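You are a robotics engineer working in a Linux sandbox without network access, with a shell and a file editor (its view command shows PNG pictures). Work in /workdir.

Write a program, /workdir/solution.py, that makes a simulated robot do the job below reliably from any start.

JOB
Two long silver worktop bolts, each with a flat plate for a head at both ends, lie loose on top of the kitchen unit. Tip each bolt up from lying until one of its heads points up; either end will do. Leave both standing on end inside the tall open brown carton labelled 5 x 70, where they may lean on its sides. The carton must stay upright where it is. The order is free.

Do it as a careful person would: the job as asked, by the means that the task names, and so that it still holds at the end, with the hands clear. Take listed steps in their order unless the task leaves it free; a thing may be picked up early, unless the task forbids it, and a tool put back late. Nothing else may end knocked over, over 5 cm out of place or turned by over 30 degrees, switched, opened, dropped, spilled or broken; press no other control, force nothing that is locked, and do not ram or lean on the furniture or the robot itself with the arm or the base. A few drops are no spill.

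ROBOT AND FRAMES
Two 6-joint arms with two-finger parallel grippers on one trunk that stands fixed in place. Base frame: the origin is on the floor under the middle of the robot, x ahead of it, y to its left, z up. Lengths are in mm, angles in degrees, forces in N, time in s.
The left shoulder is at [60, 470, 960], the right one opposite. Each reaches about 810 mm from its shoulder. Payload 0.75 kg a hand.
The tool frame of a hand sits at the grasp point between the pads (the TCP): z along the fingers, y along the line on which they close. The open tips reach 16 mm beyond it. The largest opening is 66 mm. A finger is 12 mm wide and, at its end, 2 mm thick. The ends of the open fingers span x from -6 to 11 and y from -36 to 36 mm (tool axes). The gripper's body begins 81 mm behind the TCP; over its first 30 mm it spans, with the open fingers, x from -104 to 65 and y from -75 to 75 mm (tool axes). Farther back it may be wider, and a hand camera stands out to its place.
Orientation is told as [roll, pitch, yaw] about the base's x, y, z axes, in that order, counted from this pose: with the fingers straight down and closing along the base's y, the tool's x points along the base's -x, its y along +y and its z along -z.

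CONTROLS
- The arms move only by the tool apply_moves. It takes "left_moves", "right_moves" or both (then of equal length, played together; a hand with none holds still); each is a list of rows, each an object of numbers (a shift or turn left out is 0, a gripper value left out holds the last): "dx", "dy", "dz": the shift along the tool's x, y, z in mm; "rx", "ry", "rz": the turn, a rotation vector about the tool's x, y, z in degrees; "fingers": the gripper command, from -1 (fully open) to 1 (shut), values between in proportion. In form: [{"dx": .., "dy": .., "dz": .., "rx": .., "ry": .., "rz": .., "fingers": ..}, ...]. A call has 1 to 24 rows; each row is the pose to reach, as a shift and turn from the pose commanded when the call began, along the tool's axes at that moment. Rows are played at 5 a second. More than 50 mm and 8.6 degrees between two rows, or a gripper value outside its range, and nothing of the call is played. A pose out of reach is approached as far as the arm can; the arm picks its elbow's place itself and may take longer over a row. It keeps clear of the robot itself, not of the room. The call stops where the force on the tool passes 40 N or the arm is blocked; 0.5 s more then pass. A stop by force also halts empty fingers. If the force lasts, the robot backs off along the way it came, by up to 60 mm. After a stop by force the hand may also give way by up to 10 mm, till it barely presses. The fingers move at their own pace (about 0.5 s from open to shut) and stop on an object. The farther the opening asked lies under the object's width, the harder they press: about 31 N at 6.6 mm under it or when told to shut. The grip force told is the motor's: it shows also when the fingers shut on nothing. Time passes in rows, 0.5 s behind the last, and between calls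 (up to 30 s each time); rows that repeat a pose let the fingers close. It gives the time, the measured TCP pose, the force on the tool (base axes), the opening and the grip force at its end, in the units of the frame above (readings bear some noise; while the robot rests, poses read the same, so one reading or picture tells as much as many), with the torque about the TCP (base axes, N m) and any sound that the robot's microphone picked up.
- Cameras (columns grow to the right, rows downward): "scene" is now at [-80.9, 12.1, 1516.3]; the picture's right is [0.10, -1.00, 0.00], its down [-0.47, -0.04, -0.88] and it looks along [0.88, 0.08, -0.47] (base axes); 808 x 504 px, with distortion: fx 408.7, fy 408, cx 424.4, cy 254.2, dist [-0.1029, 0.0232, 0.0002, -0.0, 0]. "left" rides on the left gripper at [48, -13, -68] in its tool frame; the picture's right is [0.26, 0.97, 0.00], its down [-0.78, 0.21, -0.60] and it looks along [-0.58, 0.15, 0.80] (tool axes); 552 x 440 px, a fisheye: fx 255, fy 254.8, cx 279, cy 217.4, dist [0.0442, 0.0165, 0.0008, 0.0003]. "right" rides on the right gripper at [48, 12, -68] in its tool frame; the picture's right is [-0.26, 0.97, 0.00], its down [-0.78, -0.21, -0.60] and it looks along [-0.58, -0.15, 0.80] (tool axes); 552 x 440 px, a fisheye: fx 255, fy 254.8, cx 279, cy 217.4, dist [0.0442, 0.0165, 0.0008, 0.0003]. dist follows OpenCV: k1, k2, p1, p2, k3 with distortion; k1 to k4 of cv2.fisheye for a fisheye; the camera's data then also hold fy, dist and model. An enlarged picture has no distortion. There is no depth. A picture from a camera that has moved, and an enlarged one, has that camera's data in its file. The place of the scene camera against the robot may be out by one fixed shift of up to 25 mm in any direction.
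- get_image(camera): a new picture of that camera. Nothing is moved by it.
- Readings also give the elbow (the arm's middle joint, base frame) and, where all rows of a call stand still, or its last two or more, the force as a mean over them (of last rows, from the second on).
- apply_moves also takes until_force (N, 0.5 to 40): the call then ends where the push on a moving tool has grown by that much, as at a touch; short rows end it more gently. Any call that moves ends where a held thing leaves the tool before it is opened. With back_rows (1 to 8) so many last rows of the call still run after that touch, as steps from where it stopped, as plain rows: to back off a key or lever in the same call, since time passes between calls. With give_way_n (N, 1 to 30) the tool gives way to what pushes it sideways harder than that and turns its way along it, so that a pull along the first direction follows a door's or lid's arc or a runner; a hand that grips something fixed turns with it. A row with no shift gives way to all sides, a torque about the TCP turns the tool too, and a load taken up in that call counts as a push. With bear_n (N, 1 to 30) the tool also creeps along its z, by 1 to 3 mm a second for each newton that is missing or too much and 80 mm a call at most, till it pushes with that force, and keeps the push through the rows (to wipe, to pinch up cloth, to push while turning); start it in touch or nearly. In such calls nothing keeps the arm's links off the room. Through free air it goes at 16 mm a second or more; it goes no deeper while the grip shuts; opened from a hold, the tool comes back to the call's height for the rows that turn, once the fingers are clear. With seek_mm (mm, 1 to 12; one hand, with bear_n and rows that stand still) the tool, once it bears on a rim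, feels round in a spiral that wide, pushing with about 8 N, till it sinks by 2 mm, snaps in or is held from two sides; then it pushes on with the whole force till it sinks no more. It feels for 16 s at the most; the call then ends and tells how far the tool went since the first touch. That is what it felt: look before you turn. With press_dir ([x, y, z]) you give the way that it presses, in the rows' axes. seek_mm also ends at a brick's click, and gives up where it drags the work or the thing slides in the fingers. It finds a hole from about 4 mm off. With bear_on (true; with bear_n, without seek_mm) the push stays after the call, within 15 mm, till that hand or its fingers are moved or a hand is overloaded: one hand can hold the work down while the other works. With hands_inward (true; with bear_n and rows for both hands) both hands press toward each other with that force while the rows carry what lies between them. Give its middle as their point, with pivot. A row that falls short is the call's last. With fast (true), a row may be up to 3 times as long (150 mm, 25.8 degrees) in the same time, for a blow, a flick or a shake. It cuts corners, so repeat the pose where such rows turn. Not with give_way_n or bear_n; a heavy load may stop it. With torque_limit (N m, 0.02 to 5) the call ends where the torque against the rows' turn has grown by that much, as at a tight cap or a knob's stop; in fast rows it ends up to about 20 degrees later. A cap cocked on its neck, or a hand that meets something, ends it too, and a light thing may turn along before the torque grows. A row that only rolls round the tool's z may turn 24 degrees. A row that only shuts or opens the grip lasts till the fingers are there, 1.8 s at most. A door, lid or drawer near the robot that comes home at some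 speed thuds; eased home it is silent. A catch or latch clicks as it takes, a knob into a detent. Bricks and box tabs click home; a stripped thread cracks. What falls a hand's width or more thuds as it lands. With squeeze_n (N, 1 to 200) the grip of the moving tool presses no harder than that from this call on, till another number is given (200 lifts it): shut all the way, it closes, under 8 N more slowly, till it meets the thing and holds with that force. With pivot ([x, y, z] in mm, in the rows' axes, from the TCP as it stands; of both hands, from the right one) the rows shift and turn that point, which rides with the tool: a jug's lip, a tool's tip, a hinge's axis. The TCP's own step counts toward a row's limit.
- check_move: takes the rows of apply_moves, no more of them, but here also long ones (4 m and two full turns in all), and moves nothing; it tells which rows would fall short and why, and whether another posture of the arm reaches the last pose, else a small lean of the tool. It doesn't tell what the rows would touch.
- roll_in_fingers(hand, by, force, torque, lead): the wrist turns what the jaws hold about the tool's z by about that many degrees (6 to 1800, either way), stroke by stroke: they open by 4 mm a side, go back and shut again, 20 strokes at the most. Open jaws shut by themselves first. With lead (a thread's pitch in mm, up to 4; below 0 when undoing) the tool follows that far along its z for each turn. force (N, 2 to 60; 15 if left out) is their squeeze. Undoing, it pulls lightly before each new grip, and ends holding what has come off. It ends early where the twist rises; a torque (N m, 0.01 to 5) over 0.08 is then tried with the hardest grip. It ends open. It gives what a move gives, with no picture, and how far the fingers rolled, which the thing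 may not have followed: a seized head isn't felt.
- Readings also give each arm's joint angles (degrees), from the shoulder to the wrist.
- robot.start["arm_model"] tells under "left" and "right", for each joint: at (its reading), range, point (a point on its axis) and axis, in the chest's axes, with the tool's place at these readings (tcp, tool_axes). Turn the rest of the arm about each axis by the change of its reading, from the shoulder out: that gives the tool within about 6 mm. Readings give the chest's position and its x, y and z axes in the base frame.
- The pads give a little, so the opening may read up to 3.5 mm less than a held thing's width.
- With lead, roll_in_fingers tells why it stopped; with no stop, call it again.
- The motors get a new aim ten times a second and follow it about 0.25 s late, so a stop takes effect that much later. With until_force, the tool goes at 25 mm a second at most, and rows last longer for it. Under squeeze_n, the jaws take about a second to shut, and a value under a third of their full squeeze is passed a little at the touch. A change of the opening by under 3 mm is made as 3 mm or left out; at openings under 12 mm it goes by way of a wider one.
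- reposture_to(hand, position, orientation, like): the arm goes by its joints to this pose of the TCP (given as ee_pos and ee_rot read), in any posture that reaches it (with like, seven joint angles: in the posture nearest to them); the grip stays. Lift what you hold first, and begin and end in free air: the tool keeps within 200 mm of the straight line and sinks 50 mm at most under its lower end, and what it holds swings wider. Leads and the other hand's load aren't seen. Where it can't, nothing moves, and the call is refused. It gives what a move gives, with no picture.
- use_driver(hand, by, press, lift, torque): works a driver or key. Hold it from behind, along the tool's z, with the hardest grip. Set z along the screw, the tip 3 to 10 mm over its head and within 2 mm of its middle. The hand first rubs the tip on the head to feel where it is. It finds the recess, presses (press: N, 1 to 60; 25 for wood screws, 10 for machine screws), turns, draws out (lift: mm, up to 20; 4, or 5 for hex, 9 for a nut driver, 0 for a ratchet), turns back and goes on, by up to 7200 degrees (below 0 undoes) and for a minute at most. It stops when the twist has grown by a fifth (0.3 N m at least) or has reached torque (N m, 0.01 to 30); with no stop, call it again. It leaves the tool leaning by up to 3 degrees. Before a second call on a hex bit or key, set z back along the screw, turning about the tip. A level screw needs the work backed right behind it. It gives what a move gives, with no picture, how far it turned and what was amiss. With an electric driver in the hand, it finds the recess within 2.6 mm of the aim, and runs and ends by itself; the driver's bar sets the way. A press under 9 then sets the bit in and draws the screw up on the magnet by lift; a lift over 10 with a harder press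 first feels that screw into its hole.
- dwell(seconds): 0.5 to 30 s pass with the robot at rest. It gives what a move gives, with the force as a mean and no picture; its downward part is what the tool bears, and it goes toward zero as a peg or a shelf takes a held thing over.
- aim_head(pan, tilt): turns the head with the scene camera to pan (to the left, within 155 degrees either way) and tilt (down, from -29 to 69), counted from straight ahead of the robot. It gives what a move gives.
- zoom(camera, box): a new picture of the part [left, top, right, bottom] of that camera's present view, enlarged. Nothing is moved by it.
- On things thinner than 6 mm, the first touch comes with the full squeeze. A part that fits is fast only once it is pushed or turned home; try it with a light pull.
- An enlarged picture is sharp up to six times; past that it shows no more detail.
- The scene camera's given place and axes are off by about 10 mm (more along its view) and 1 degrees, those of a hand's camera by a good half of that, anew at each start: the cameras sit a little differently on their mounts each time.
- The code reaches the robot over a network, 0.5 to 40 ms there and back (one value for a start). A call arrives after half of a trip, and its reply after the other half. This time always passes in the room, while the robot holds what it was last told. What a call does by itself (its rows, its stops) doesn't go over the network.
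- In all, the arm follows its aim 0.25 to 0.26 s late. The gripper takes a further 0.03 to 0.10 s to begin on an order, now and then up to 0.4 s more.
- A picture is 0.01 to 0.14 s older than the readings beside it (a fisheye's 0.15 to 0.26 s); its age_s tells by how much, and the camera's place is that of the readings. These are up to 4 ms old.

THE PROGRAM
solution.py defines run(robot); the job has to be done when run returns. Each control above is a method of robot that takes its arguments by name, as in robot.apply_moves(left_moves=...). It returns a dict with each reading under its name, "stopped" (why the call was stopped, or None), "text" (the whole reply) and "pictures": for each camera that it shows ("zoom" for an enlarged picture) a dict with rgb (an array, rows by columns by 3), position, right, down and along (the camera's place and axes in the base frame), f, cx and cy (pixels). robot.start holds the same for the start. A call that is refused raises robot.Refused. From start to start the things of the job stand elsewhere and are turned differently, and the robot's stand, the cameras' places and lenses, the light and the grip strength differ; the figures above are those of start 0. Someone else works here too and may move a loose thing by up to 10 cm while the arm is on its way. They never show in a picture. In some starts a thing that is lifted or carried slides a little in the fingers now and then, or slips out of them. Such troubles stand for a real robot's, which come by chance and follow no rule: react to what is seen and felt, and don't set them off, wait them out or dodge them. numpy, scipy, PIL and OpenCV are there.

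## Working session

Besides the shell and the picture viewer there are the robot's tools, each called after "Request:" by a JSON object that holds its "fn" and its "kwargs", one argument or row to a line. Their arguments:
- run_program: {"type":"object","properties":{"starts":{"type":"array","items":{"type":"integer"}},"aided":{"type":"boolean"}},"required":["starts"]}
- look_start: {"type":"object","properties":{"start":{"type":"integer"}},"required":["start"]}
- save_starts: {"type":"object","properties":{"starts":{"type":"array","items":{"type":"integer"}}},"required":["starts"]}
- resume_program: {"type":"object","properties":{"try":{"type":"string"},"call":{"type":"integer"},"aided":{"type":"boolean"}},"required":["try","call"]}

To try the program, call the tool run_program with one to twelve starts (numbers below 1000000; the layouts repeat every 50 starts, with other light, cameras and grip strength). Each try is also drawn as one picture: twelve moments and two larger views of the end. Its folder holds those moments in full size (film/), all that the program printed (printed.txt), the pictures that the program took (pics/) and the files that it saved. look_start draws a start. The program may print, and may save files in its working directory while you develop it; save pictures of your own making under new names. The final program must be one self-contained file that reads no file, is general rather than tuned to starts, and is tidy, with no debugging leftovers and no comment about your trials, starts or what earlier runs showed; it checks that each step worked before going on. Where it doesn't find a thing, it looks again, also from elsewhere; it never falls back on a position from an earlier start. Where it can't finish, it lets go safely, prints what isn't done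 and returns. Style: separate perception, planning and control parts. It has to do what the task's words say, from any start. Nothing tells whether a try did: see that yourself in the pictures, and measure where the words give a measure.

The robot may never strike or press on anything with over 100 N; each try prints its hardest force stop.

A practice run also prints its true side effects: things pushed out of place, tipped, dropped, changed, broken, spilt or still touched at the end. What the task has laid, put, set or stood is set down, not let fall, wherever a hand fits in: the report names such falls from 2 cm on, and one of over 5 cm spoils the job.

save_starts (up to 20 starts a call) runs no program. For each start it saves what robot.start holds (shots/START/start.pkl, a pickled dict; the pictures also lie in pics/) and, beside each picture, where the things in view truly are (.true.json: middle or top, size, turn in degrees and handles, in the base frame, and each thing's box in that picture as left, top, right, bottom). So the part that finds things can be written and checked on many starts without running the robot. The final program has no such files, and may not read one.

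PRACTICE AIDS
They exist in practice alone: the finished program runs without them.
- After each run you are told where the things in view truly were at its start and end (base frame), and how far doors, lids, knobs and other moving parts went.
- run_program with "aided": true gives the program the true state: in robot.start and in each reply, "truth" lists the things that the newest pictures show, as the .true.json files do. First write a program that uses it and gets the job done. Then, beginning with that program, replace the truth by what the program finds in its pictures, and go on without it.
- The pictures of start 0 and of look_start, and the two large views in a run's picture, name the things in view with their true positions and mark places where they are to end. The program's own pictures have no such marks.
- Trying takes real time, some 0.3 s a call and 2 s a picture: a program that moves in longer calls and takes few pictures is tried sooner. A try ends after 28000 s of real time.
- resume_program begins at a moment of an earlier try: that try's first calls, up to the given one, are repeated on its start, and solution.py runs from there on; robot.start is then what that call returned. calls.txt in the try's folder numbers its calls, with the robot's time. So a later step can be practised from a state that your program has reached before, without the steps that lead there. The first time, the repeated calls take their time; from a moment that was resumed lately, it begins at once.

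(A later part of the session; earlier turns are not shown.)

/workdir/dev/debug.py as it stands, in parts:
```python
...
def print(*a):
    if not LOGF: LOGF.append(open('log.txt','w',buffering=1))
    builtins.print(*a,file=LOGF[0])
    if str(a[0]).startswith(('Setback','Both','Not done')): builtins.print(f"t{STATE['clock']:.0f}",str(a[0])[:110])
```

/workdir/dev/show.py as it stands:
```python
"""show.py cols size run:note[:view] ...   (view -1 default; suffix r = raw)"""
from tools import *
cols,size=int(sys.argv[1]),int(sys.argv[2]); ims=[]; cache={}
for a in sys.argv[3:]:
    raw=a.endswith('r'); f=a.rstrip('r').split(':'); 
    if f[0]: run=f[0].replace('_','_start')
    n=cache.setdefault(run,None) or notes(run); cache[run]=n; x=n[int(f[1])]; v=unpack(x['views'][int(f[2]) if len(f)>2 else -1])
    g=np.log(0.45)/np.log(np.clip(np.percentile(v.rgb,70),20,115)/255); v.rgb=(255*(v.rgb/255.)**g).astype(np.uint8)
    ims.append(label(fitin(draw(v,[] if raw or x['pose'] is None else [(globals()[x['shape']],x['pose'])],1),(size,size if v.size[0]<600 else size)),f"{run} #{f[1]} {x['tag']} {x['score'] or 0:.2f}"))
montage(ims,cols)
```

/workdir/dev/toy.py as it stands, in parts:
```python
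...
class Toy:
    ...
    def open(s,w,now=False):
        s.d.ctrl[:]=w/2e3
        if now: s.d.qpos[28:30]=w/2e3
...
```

View /workdir/runs/028_start218/film.png

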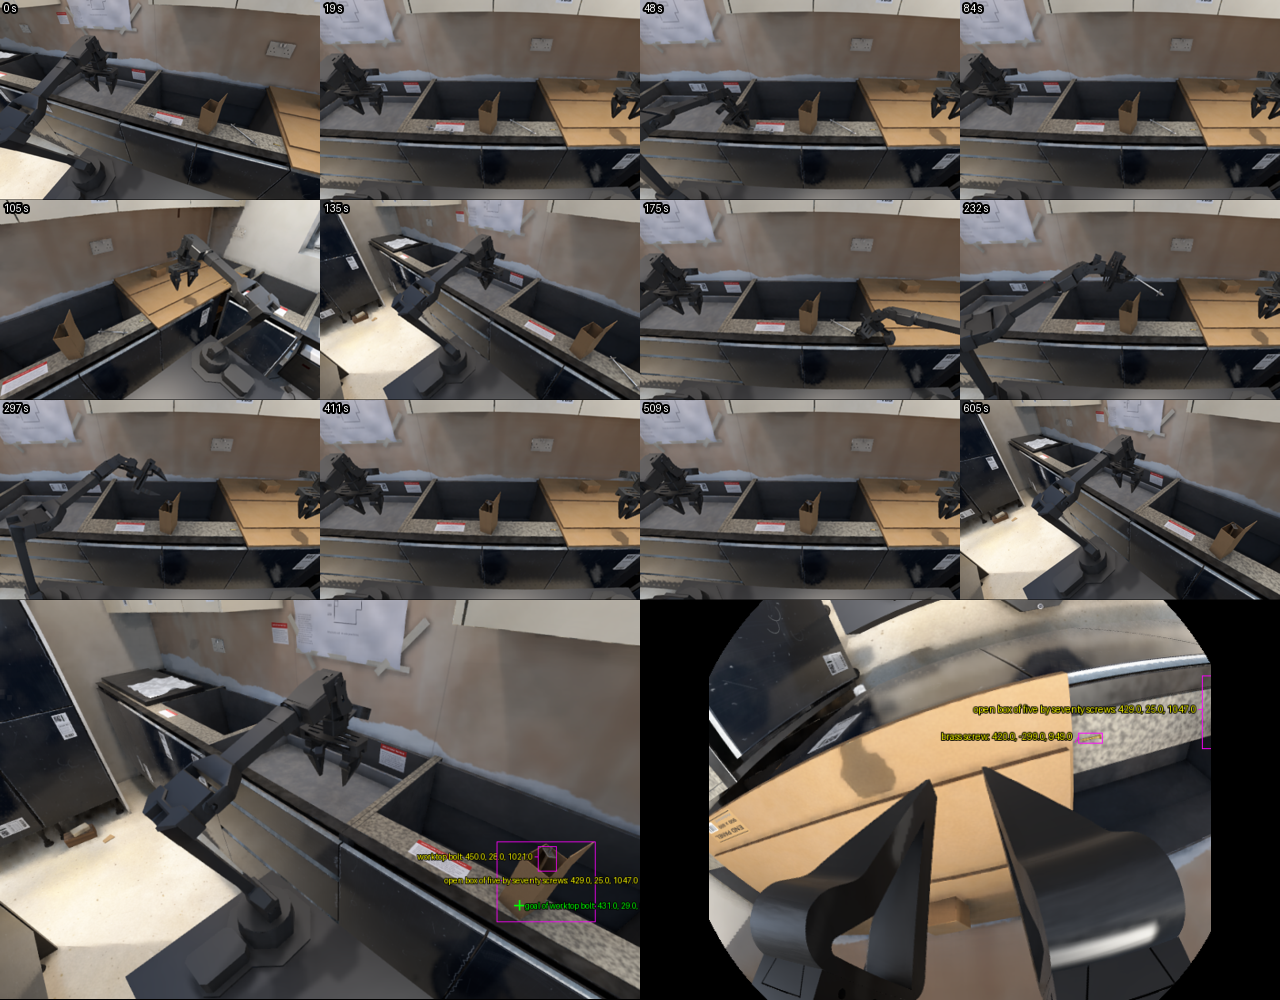

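```bash
cd /workdir/dev; cat > t60.py <<'EOF'
"""quality of each pinch against what became of the hold"""
import glob,re,os,numpy as np
nums=lambda s: np.array(re.findall(r'-?\d+\.?\d*',s),float)
rows=[]
for d in sorted(glob.glob('/workdir/runs/02[2-9]_start*')):
    L=open(d+'/log.txt').read().splitlines(); cur=None
    for k,l in enumerate(L):
        if l.startswith('pick'): end=int(l.split()[2]); tab=True
        if l.startswith('pinch miss'): pm=nums(l)
        if l.startswith('opening') and float(l.split()[1])>3:
            cur=dict(run=os.path.basename(d),pm=pm,op=float(l.split()[1]),end=end if tab else -end,tab=tab,fate='ok',held=None); rows.append(cur); tab=False
        if l.startswith('held') and cur and cur['held'] is None: cur['held']=nums(l)
        if 'left the tool' in l and cur: cur['fate']='slip'+('-late' if cur['held'] is not None else '')
        if 'has slid' in l and cur: cur['fate']='slid'
for f in ('ok','slip','slip-late','slid'):
    for t in (True,False):
        R=[r for r in rows if r['fate']==f and r['tab']==t]
        if R: P=np.array([r['pm'] for r in R]); print(f,'table' if t else 'handover',len(R),'mean',P.mean(0).round(1),'sd',P.std(0).round(1),'nut end',sum(r['end']>0 for r in R))
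for r in rows:
    if r['fate']=='slip-late' or r['pm'][0]<-2.2 or (r['held'] is not None and abs(r['held'][4])>3): print(r)
EOF
python t60.py;  python show.py 3 480 028_218:9:1 028_218:10:1 028_218:10:0
```

```text
ok table 148 mean [-0.2 -1.4 -0.1] sd [1.2 0.9 1.6] nut end 81
ok handover 26 mean [-0.7 -2.9 -0.7] sd [1.2 1.5 2. ] nut end 15
slip table 37 mean [-0.  -1.2 -0. ] sd [1.  0.8 2. ] nut end 17
slip-late table 3 mean [-0.4 -1.7  0.9] sd [2.  1.  0.7] nut end 2
slid table 18 mean [-0.1 -1.1 -0.4] sd [1.1 1.4 1.9] nut end 8
slid handover 1 mean [-0.2 -1.   3.3] sd [0. 0. 0.] nut end 0
{'run': '022_start60', 'pm': array([-1.7, -2.4, -1. ]), 'op': 5.0, 'end': 1, 'tab': False, 'fate': 'ok', 'held': array([-1.9, -0.1, -2.5, -0.6, -4. ,  0.2])}
{'run': '022_start66', 'pm': array([-3. , -2.7,  0.7]), 'op': 4.8, 'end': 1, 'tab': True, 'fate': 'ok', 'held': array([-2.9, -0.2, -2.2, -0.4,  0.6,  0.1])}
{'run': '022_start67', 'pm': array([-0.3, -0.7,  0.6]), 'op': 4.8, 'end': -1, 'tab': True, 'fate': 'slid', 'held': array([ 1.4, -0.1, -0.4, -1.6,  5.3,  0.2])}
{'run': '022_start67', 'pm': array([ 0.3, -1.5, -3.5]), 'op': 4.8, 'end': 1, 'tab': True, 'fate': 'slid', 'held': array([ 1.8,  0.3, -2.6, -3.3, -5.4,  0.1])}
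{'run': '023_start101', 'pm': array([-0.2, -0.9,  1.4]), 'op': 5.1, 'end': -1, 'tab': False, 'fate': 'ok', 'held': array([ 0.5, -0.6, -0.4,  5.9,  4. , -0.1])}
{'run': '023_start105', 'pm': array([ 0.3, -2.3,  1.4]), 'op': 5.0, 'end': -1, 'tab': True, 'fate': 'ok', 'held': array([ 0.5,  0.3, -3.1, -0.6,  4.4, -0.3])}
{'run': '023_start106', 'pm': array([ 0.1, -1.9,  0.5]), 'op': 4.8, 'end': -1, 'tab': True, 'fate': 'ok', 'held': array([ 1.7,  0.2, -2.7, -0.1, 11.1, -0.4])}
{'run': '023_start107', 'pm': array([-3. ,  1.7, -1. ]), 'op': 5.0, 'end': 1, 'tab': True, 'fate': 'ok', 'held': array([-2.8, -0.2,  1.3, -0.9,  1.2,  0.3])}
{'run': '023_start110', 'pm': array([-3. , -1.3, -1. ]), 'op': 5.0, 'end': 1, 'tab': True, 'fate': 'ok', 'held': array([-2.9,  0.1, -1.5, -0. , -0.9,  0.4])}
{'run': '023_start110', 'pm': array([-3. , -6.3, -1.6]), 'op': 4.8, 'end': 1, 'tab': False, 'fate': 'ok', 'held': array([-3.4, -0.2, -5.4,  0.8,  1.8, -0. ])}
{'run': '023_start111', 'pm': array([ 1.1, -1.6,  0.4]), 'op': 5.0, 'end': 1, 'tab': True, 'fate': 'ok', 'held': array([  1. ,   2. ,  -0.5, -12.3,  -5.3,   0.6])}
{'run': '023_start111', 'pm': array([-1.7, -1.6, -0.9]), 'op': 5.0, 'end': 1, 'tab': True, 'fate': 'ok', 'held': array([-3.8, -0.3, -0.6,  1.9, -8.9,  0.1])}
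{'run': '024_start100', 'pm': array([ 1. , -0.4,  1.4]), 'op': 4.9, 'end': -1, 'tab': True, 'fate': 'slip-late', 'held': array([-1.3,  0.5,  0.7, -0.6,  1. , -0. ])}
{'run': '024_start100', 'pm': array([-3.8, -2.1, -2.1]), 'op': 4.9, 'end': 1, 'tab': False, 'fate': 'ok', 'held': array([-3.2,  0.1, -2.5,  0.7, -0.9,  0.1])}
{'run': '024_start106', 'pm': array([ 0. , -2.1, -0.4]), 'op': 4.8, 'end': -1, 'tab': True, 'fate': 'ok', 'held': array([ 0.1,  0.4, -0.4, -1.5,  5.1, -0.4])}
{'run': '024_start107', 'pm': array([ 1.4, -0.7,  2.2]), 'op': 5.0, 'end': -1, 'tab': True, 'fate': 'ok', 'held': array([-0.9, -0.3, -0.8,  0.3,  4.2,  0.1])}
{'run': '024_start117', 'pm': array([-3.1, -1.7, -0.9]), 'op': 4.8, 'end': 1, 'tab': True, 'fate': 'ok', 'held': array([-2.6, -0.6, -1.6,  2.9, -8.8, -0.2])}
{'run': '024_start118', 'pm': array([-2.7, -1.8, -0.8]), 'op': 5.0, 'end': 1, 'tab': True, 'fate': 'ok', 'held': array([-2.3, -0.8, -0.2,  1.2,  0.8,  0. ])}
{'run': '024_start118', 'pm': array([ 1.6, -0. , -3.8]), 'op': 5.0, 'end': 1, 'tab': True, 'fate': 'ok', 'held': array([ 0.7,  0.2,  0.5, -0.3, -5.8,  0.6])}
{'run': '025_start112', 'pm': array([-3.3, -1.2,  0.9]), 'op': 4.8, 'end': 1, 'tab': True, 'fate': 'ok', 'held': array([-3.2, -0. , -1.5,  0. ,  0.4,  0. ])}
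{'run': '025_start121', 'pm': array([ 0.8, -0.7,  0.6]), 'op': 4.9, 'end': -1, 'tab': True, 'fate': 'ok', 'held': array([ 0.3,  0.3, -0.3, -0.4,  4. , -0.1])}
{'run': '025_start121', 'pm': array([-0.2, -0.6,  3.2]), 'op': 4.9, 'end': -1, 'tab': True, 'fate': 'slid', 'held': array([ 0.9, -0.5, -1.2,  0.2,  3.8,  0. ])}
{'run': '025_start126', 'pm': array([-2.4, -2.1, -1. ]), 'op': 4.9, 'end': 1, 'tab': True, 'fate': 'ok', 'held': array([-2.2, -0.2, -1.9,  0.9,  0.7,  0.3])}
{'run': '025_start127', 'pm': array([ 0.7, -0.3, -2. ]), 'op': 4.9, 'end': -1, 'tab': True, 'fate': 'ok', 'held': array([-0.8,  0.5, -0.5, -1.6, 10.3, -0.3])}
{'run': '025_start128', 'pm': array([-3.8,  1.5, -1.5]), 'op': 5.0, 'end': 1, 'tab': True, 'fate': 'slid', 'held': array([-3.3, -2.8,  1.1, 11.3, -4.3, -0.5])}
{'run': '026_start161', 'pm': array([ 1. , -2.9, -0.4]), 'op': 5.0, 'end': 1, 'tab': True, 'fate': 'ok', 'held': array([-1.2, -0.3, -2.3,  0.1, -8.3,  0.4])}
{'run': '026_start167', 'pm': array([-1.2, -1.5,  1.2]), 'op': 5.0, 'end': 1, 'tab': True, 'fate': 'slid', 'held': array([ 1. ,  1. , -1.3, -3.8, -5.5,  0.7])}
{'run': '026_start168', 'pm': array([-2.9, -1.6, -1. ]), 'op': 5.0, 'end': 1, 'tab': True, 'fate': 'ok', 'held': array([-3. ,  0.2, -1.5, -0.6, -0.7,  0.3])}
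{'run': '026_start172', 'pm': array([-2.8, -1.9,  1.5]), 'op': 4.9, 'end': 1, 'tab': True, 'fate': 'ok', 'held': array([-2.6,  0. , -2.9, -1.1, -1.1,  0.1])}
{'run': '026_start177', 'pm': array([-0.2, -1.4, -3.3]), 'op': 4.8, 'end': -1, 'tab': True, 'fate': 'ok', 'held': array([-1.5,  0.3, -2.8, -0.3,  4.7, -0.3])}
{'run': '027_start200', 'pm': array([-3.1, -3.1,  0.4]), 'op': 5.1, 'end': 1, 'tab': False, 'fate': 'ok', 'held': array([-3.2,  0.1, -3.3,  0.5,  0.4,  0.3])}
{'run': '027_start201', 'pm': array([ 0.9, -1.8, -0.1]), 'op': 5.0, 'end': 1, 'tab': True, 'fate': 'slip-late', 'held': array([ 1.1, -0.3, -2.2,  1.1,  0.1, -0.1])}
{'run': '027_start201', 'pm': array([-2.6, -1.7, -2.5]), 'op': 5.0, 'end': 1, 'tab': True, 'fate': 'ok', 'held': array([-3.5, -0.3, -2.3,  0.1, -5.4,  0.3])}
{'run': '027_start203', 'pm': array([ 0.4, -0.1,  0.1]), 'op': 5.0, 'end': -1, 'tab': True, 'fate': 'ok', 'held': array([-0.1,  0. , -1.5, -0. ,  3.6, -0.3])}
{'run': '027_start207', 'pm': array([-2.3, -1.5,  1.8]), 'op': 5.0, 'end': 1, 'tab': True, 'fate': 'ok', 'held': array([-2.5,  0.3, -1.3, -2.5, -2.1,  0.5])}
{'run': '028_start210', 'pm': array([-3.,  0., -1.]), 'op': 5.0, 'end': 1, 'tab': True, 'fate': 'ok', 'held': array([-2.4, -1.1,  0.8,  6.2, -1.7,  0.2])}
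{'run': '028_start211', 'pm': array([ 0.5, -1.6,  1. ]), 'op': 4.7, 'end': 1, 'tab': True, 'fate': 'ok', 'held': array([  0.8,   2. ,  -0.1, -11.9,  -9.4,   0.6])}
{'run': '028_start211', 'pm': array([ 0. , -0.2,  1.1]), 'op': 4.7, 'end': 1, 'tab': True, 'fate': 'ok', 'held': array([ 0.5,  1.9,  0.1, -9.9, -9.5,  1.2])}
{'run': '028_start217', 'pm': array([-1.6, -2.5, -1.2]), 'op': 5.0, 'end': 1, 'tab': True, 'fate': 'ok', 'held': array([-0.2, -0.2, -2.3, -0.8, -5.3,  0.3])}
{'run': '028_start218', 'pm': array([-3.2, -2.9,  1.3]), 'op': 5.1, 'end': 1, 'tab': True, 'fate': 'slip-late', 'held': array([-3.5, -1. , -1.7,  6. , -7.1, -0.6])}
{'run': '028_start219', 'pm': array([-2.3, -2.8, -0.5]), 'op': 5.1, 'end': 1, 'tab': True, 'fate': 'ok', 'held': array([-2.2, -0.4, -2.5,  0.7,  0.3,  0.2])}
```

View /workdir/dbg/m.png

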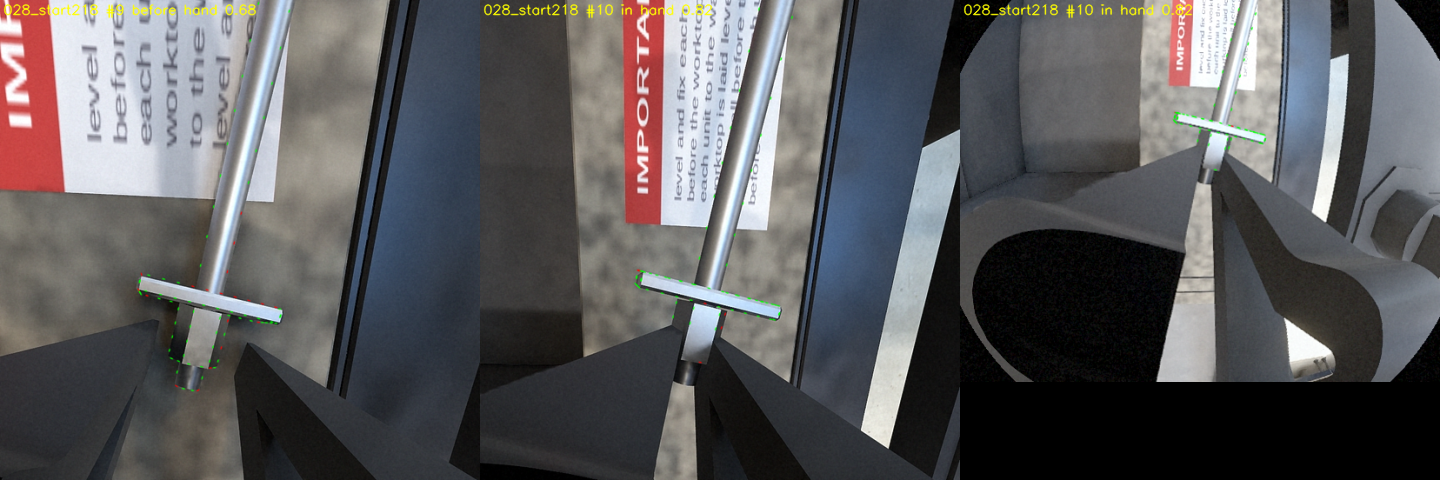

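```bash
cd /workdir; wc -l src/*.py; cat build.sh
```

```text
  157 src/a_geometry.py
  205 src/b_shapes.py
  238 src/c_vision.py
  249 src/d_finders.py
  238 src/d_sight.py
  400 src/e_planning.py
  145 src/f_control.py
  423 src/h_job.py
 2055 total
#!/bin/sh
# debug build (default) or final build
cd /workdir
if [ "$1" = final ]; then cat src/*.py | grep -v '#DBG$' > solution.py; else cat src/*.py dev/debug.py > solution.py; fi
python -m py_compile solution.py && rm -rf __pycache__
```

```bash
cd /workdir; cat src/h_job.py
```

```text
# ======================================================================================
# The job
# ======================================================================================

MOST_SETBACKS = 20
MOST_SEARCHES = 3       # for a bolt that is neither lying on the unit nor in the carton
MOST_TROUBLES = 4       # with one grip, after which the bolt is laid down and taken afresh
GOOD_SIGHT = 0.4        # the share of a held bolt that the head must see to guide it alone
MOST_TWIST = 5.0        # by which a hand is turned from where it reads
GIVERS_SHARE = 0.7      # of the turn between two hands that meet, as the bolt may have slid too
PRESS = 2.5             # how far below the expected touch the fingertips are aimed
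ROUGH, FINE, SLIGHT = Doubt(25, (8, 16)), Doubt(8, (2,)), Doubt(5, (1,))

Hold = namedtuple("Hold", "arm end held passed troubles", defaults=(False, 0))


class Job:
    """Fetches the bolts one by one, checks every step, and starts afresh after a setback."""

    def __init__(self, robot):
        self.failures = (Setback, robot.Refused, np.linalg.LinAlgError)
        self.arms = [Arm(robot, "left"), Arm(robot, "right")]
        self.cameras = Cameras(robot, self.arms)
        self.planner = Planner(self.arms)
        self.hold = None
        self.ways_out = {}      # for a hand in a tight place: the poses that lead out of it
        self.places = []        # where bolts have lain
        self.failed_grips = []
        self.lookouts = []
        self.counted = 0        # the bolts that have been seen standing in the carton
        self.searches = 0

    def run(self):
        for _ in range(MOST_SETBACKS):
            try:
                if self.work():
                    print("Both bolts stand in the carton.")
                    return
                break
            except self.failures as setback:
                print(f"Setback: {setback}.")
                if self.hold:
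                    self.hold = self.hold._replace(troubles=self.hold.troubles + 1)
                SETBACKS.append(setback) #DBG
                if len(SETBACKS) > 9: break #DBG
        self.give_up()

    def work(self):
        """Carry on from whatever state things are in. False if a bolt is nowhere to be found."""
        self.back_out()
        if self.hold:
            self.find_carton()
        while self.searches < MOST_SEARCHES:
            if self.hold:
                self.deliver()
                continue
            self.survey()
            if self.counted == BOLTS:
                return True
            if self.planner.lying:
                self.fetch()
            else:
                self.searches += 1
        return False

    def give_up(self):
        """Lay down what is held, take the hands away, and say what is left undone."""
        for step in (self.back_out, self.lay_down, self.back_out, self.go_home):
            try:
                step()
            except self.failures as setback:
                print(f"Setback: {setback}.")
        print(f"Not done: {self.counted} of {BOLTS} bolts were seen standing in the carton.")
        if self.hold:
            print("One bolt is still held, as there is no safe place for it.")

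    def holds(self, arm):
        return self.hold is not None and self.hold.arm is arm

    def back_out(self):
        """Leave any tight place the way that was noted for it, and see what is still held."""
        if self.hold and not self.hold.arm.pinches:
            print("The bolt has slipped out of the fingers.")
            self.hold = None
        while self.ways_out:
            arm, poses = self.ways_out.popitem()
            if not self.holds(arm) and arm.opening < GRIP_OPENING - 4:
                arm.grip(GRIP_OPENING)
            arm.glide(*poses)

    def travel(self, arm, pose=None, more=()):
        """Swing an arm to a pose, or home."""
        arm.twist = np.zeros(3)
        goal = arm.home if pose is None else arm.joints_for(pose)
        if np.abs(goal - arm.aim).max() > 1:
            held = self.hold.held if self.holds(arm) else None
            arm.swing(self.planner.route(arm, goal, held, more))

    def go_home(self):
        for arm in self.arms:
            self.travel(arm)

    def find_carton(self):
        """See that the carton is still where it was, or else find it anew."""
        planner = self.planner
        before = planner.carton
        carton = None if before is None else self.cameras.carton_still_at(before)
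        if carton is None:
            self.go_home()
            carton = self.cameras.find_carton()
        planner.standing = [carton @ inv(before) @ pose for pose in planner.standing]
        planner.carton, planner.head_eyes = carton, self.cameras.head_eyes

    def survey(self):
        """Account for both bolts: on the unit or, failing that, in the carton."""
        planner = self.planner
        self.go_home()
        self.find_carton()
        planner.lying = self.cameras.find_lying_bolts(planner.carton, planner.lying,
                                                      BOLTS - len(planner.standing))
        if planner.middle is None and planner.lying:
            planner.middle = np.mean([pose[0, 3] for _, pose in planner.things()])
        if len(planner.lying) + self.counted < BOLTS:
            self.look_inside()
            self.go_home()

    def look_inside(self):
        """Count the bolts in the carton with a hand's camera."""
        planner, lenses = self.planner, self.cameras.lenses
        worth, pose, arm = max((planner.lookout(arm, lenses[arm], self.lookouts) + (arm,)
                                for arm in self.arms if not self.holds(arm)),
                               key=lambda lookout: lookout[0])
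        print("lookout", arm.side, round(worth, 2)) #DBG
        if worth == -np.inf:
            raise Setback("no hand can look into the carton")
        self.lookouts.append(carry(pose, lenses[arm].eye[None])[0])
        self.travel(planner.other(arm))
        arm.open_on_the_way(FULL_OPENING)
        self.travel(arm, pose)
        unaccounted = BOLTS - len(planner.lying) - bool(self.hold)
        seen = self.cameras.bolts_in_carton(arm, planner.carton, unaccounted, planner.standing)
        if seen or not self.hold:
            planner.standing, self.counted = seen, len(seen)

    def fetch(self):
        """Take a lying bolt by a stub and lift it."""
        planner = self.planner
        pick = planner.next_pick(self.failed_grips)
        if pick is None:
            raise Setback("no bolt lies within reach")
        _, arm, bolt, end, grip = pick
        print("pick", arm.side, end, round(pick.worth, 2), offset(grip, stub_grip(end))[3:]) #DBG
        doubt = (22 if arm.shift.any() else 50) + 10 * min(len(self.failed_grips), 3)
        self.failed_grips.append(bolt @ grip)
        self.approach(arm, bolt, end, grip, doubt)
        if self.cameras.bolt_has_gone(bolt, planner.carton):
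            arm.shift = planner.other(arm).shift.copy()
            raise Setback("the bolt has been moved")
        if not planner.other(arm).shift.any():
            planner.other(arm).shift = arm.shift.copy()
        self.pinch(arm, bolt, end, grip)
        planner.lying = [pose for pose in planner.lying if pose is not bolt]
        self.places.append(bolt)
        self.hold = Hold(arm, end, inv(arm.pose) @ bolt)
        self.ways_out.pop(arm)
        arm.glide(*planner.lift(arm, bolt, grip), step=10)
        self.see_hold()
        self.failed_grips.pop()

    def approach(self, arm, bolt, end, grip, doubt, others=()):
        """Bring a hand to where it sees the whole bolt, and put its pose right by that."""
        arm.open_on_the_way(FULL_OPENING)
        self.travel(arm, way_in(bolt, end, grip)[0], [(BOLT, bolt)])
        self.cameras.bolt_before_hand(arm, bolt, end, doubt, 8, others)

    def pinch(self, arm, bolt, end, grip, giver=()):
        """Close in on a stub, looking again at each step, and shut the fingers on it.

        The bolt lies on the unit, unless the body of a giving arm is told.
        """
        def look():
            self.cameras.bolt_before_hand(arm, bolt, end, 6, 3, giver)

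        far, near, close, there = way_in(bolt, end, grip)
        up = unit(np.cross(bolt[:3, 0], np.cross(-there[:3, 2], bolt[:3, 0])))
        outward = end * bolt[:3, 0]
        self.ways_out[arm] = [near, far]
        arm.open_on_the_way(GRIP_OPENING)
        arm.glide(near)
        look()
        target = moved(there, -PRESS * up - 1.5 * outward)
        touched = False
        for attempt in range(4):
            arm.glide(close, step=10)
            arm.settle()
            look()
            if giver:
                arm.glide(target, step=6)
                arm.settle()
            else:
                touched = arm.set_down(target)
            look()
            out, high, aside = (arm.pose - there)[:3, 3] @ np.c_[outward, up, there[:3, 1]]
            print("pinch miss: out, up, aside", np.round([out, high, aside], 1), "touched" * touched) #DBG
            if -4 < out < 2 and -7 < high < (8 if touched else 2 + attempt) and abs(aside) < 4.5:
                arm.grip(0)
                print("opening", arm.opening) #DBG
                if arm.pinches:
                    return
                arm.grip(GRIP_OPENING)
                out, high, aside = -4, 0, 0
            if touched or high > 9:
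                break
            target = moved(target, -0.5 * (out * outward + high * up + aside * there[:3, 1]))
        raise Setback("the fingers did not get hold of the stub")

    def see_hold(self):
        """Note how the bolt sits in the fingers."""
        arm, end, held = self.hold[:3]
        seen = self.cameras.bolt_in_hand(arm, held, end, [(CARTON, self.planner.carton)])
        print("held", offset(inv(seen), stub_grip(end))) #DBG
        self.hold = self.hold._replace(held=seen)

    def check_hold(self):
        """It is a setback if the bolt has slid or swung in the fingers."""
        before = self.hold
        self.see_hold()
        old, new = (hold.held @ make_pose(PLATE_X[hold.end] * X) for hold in (before, self.hold))
        if np.greater(gap(old, new), (5, 12)).any() or angle_between(old[:3, 0], new[:3, 0]) > 5:
            raise Setback("the bolt has slid in the fingers")
        self.hold = before

    def deliver(self):
        """Take the held bolt one stage on: into the carton, to the other hand, or back down."""
        arm, end, held, passed, troubles = self.hold
        plan = self.planner.placing(arm, held, end, max(2, AMPLE_REACH - troubles))
        by_other = -np.inf if passed else self.planner.worth_by_other(arm, end)
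        print("deliver", arm.side, round(plan.worth, 2), round(by_other, 2)) #DBG
        if max(plan.worth, by_other) == -np.inf or (troubles and troubles % MOST_TROUBLES == 0):
            self.lay_down()
            raise Setback("the bolt had to be laid down again")
        if plan.worth < by_other:
            self.hand_over()
        else:
            self.place(plan)

    def lay_down(self):
        """Lay a held bolt back on the unit, if need be with the hand that took it up."""
        if not self.hold:
            return
        if self.hold.passed and self.way_to_lay_down() is None:
            self.hand_over()
        arm, path = self.hold.arm, self.way_to_lay_down()
        if path is None:
            raise Setback("there is no place to lay the bolt down")
        self.travel(self.planner.other(arm))
        self.travel(arm, path[0])
        arm.glide(*path[1:-1], step=10)
        self.let_go(path[-1])

    def way_to_lay_down(self):
        return self.planner.laying(self.hold.arm, self.hold.held, self.hold.end, self.places)

    def let_go(self, *away):
        """Open the fingers from a bolt that has been set down, and draw the hand away."""
        arm, self.hold = self.hold.arm, None
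        self.ways_out = {arm: away}
        arm.relax()
        self.back_out()

    def hand_over(self):
        """Pass the bolt to the other hand, which takes the stub at its free end."""
        giver, end, held = self.hold[:3]
        taker = self.planner.other(giver)
        self.travel(taker)
        worth, bolt, grip = self.planner.handover(giver, held, end)
        if worth == -np.inf:
            self.hold = self.hold._replace(passed=True)
            raise Setback("the hands find no place to meet")
        self.travel(giver, bolt @ inv(held))
        giver.settle()
        self.check_hold()
        bolt, others = giver.pose @ held, giver.body()
        away = way_off(bolt, end, inv(held))
        self.approach(taker, bolt, -end, grip, 25, others)
        seen = inv(taker.pose) @ bolt
        bolt = turned_about_stub(bolt, -end, -GIVERS_SHARE * taker.twist)
        taker.correct(bolt @ inv(seen))
        self.pinch(taker, bolt, -end, grip, others)
        self.hold = Hold(taker, -end, inv(taker.pose) @ bolt, passed=True)
        self.ways_out = {giver: [away]}
        self.back_out()
        self.travel(giver, None, [(BOLT, bolt)])
        self.see_hold()

    def post_watcher(self, plan):
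        """Bring the free hand to where its camera sees the placing. None if it can't get there."""
        arm, held, planner = self.hold.arm, self.hold.held, self.planner
        watcher = planner.other(arm)
        worth, pose = planner.watch_post(watcher, self.cameras.lenses[watcher], held, plan)
        print("watch post", round(worth, 2), pose[:3, 3]) #DBG
        if worth == -np.inf:
            return None
        watcher.open_on_the_way(FULL_OPENING)
        self.travel(watcher, pose, [(BOLT, arm.pose @ held)])
        self.cameras.carton_before_hand(watcher, planner.carton, arm.body())
        return watcher

    def gauge(self, watcher, doubt):
        """Put the arm's pose right by where its bolt is seen. False if it isn't seen."""
        arm, end, held = self.hold[:3]
        seen = self.cameras.bolt_over_carton(arm, held, end, self.planner.carton, doubt, watcher)
        if seen is not None:
            arm.correct(seen @ inv(held))
            truth_check(self.planner.carton, seen) #DBG
        return seen is not None

    def check_and_gauge(self, watcher, doubt):
        """Make sure of the bolt, both in the fingers and against the carton."""
        self.check_hold()
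        if not self.gauge(watcher, doubt):
            raise Setback("the held bolt is not to be seen over the carton")

    def allow_for_slide(self):
        """What the hand seems turned by beyond the error of its readings, the bolt has slid."""
        arm, end, held = self.hold[:3]
        bolt = arm.pose @ held
        slide = unit(arm.twist) * max(0, np.linalg.norm(arm.twist) - MOST_TWIST)
        print("slide", slide) #DBG
        held = turned_about_stub(held, end, slide @ arm.pose[:3, :3])
        arm.correct(bolt @ inv(held))
        self.hold = self.hold._replace(held=held)

    def foot_miss(self, goal):
        """How far the held bolt's foot is from where it would be with the hand at goal."""
        arm, end, held = self.hold[:3]
        print("   foot miss", ((arm.pose - goal) @ held @ np.r_[-end * BOLT_HALF * X, 1])[:3]) #DBG
        return ((arm.pose - goal) @ held @ np.r_[-end * BOLT_HALF * X, 1])[:3]

    def place(self, plan):
        """Stand the held bolt in the carton, let go, and see that it stays there."""
        arm, planner = self.hold.arm, self.planner
        self.travel(planner.other(arm))
        self.travel(arm, plan.beside)
        self.check_hold()
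        watcher, hard_to_see = None, plan.sight < GOOD_SIGHT or self.hold.troubles > 1
        if hard_to_see or not self.gauge(None, ROUGH._replace(least_views=2)):
            watcher = self.post_watcher(plan)
            self.check_and_gauge(watcher, ROUGH)
        self.allow_for_slide()
        plan = planner.placing(arm, self.hold.held, self.hold.end, 1, plan.side)
        if plan.worth == -np.inf:
            raise Setback("the carton is out of reach after all")
        print("placing", round(plan.worth, 2), "sight", round(plan.sight, 2), "side", plan.side, "foot", carry(inv(planner.carton) @ plan.bolt, -self.hold.end * BOLT_HALF * X[None]), "up", self.hold.end * (inv(planner.carton) @ plan.bolt)[:3, 0] * 135) #DBG
        self.line_up(plan, watcher)
        plan = self.lower(plan, watcher)
        planner.standing.append(arm.pose @ self.hold.held)
        self.let_go(*plan.away)
        self.lookouts = []
        expected = len(planner.standing)
        for _ in range(3):
            self.look_inside()
            if self.counted >= expected:
                return
            print("Setback: DEBUG count fell short") #DBG
        raise Setback("the bolt is not to be seen in the carton")

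    def line_up(self, plan, watcher):
        """Bring the held bolt to rest over the carton's mouth."""
        arm = self.hold.arm
        arm.glide(plan.beside)
        arm.settle(3)
        self.ways_out[arm] = [plan.beside]
        for _ in range(4):
            arm.glide(plan.above)
            arm.settle()
            self.check_and_gauge(watcher, FINE)
            miss = np.linalg.norm(self.foot_miss(plan.above)[:2])
            if miss < 3:
                break
        if miss > 6:
            raise Setback("the bolt does not come to rest over the carton's mouth")

    def lower(self, plan, watcher):
        """Lower the held bolt to the carton's floor, or onto the lower plate of the other.

        If it is held up, as by its upper plate on the rim, it is tried again farther in.
        Returns the plan as it was carried out.
        """
        def height():
            return self.foot_miss(plan.down[-1])[2]

        arm = self.hold.arm
        self.ways_out[arm] = [plan.inside[0], plan.above, plan.beside]
        arm.glide(*plan.inside, step=7)
        self.gauge(watcher, FINE)
        self.foot_miss(plan.inside[-1]) #DBG
        self.ways_out[arm].insert(0, plan.inside[1])
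        arm.glide(*plan.down, step=8)
        self.gauge(watcher, SLIGHT)
        if height() > 3:
            plan = self.planner.farther_in(plan, height() + 6)
            arm.glide(*plan.down, step=5)
            print("   farther in") #DBG
        if 3 < height() < 9:
            arm.settle()
        if height() > 6 + LEDGE_HEIGHT * len(self.planner.standing):
            self.planner.jams.append(plan.bolt)
            self.back_out()
            self.look_inside()
            raise Setback("the bolt does not get down to the carton's floor")
        return plan


def run(robot):
    robot = Spy(robot) #DBG
    try: #DBG
        return Job(robot).run() #DBG
    finally: #DBG
        dump(robot) #DBG
    Job(robot).run()
```

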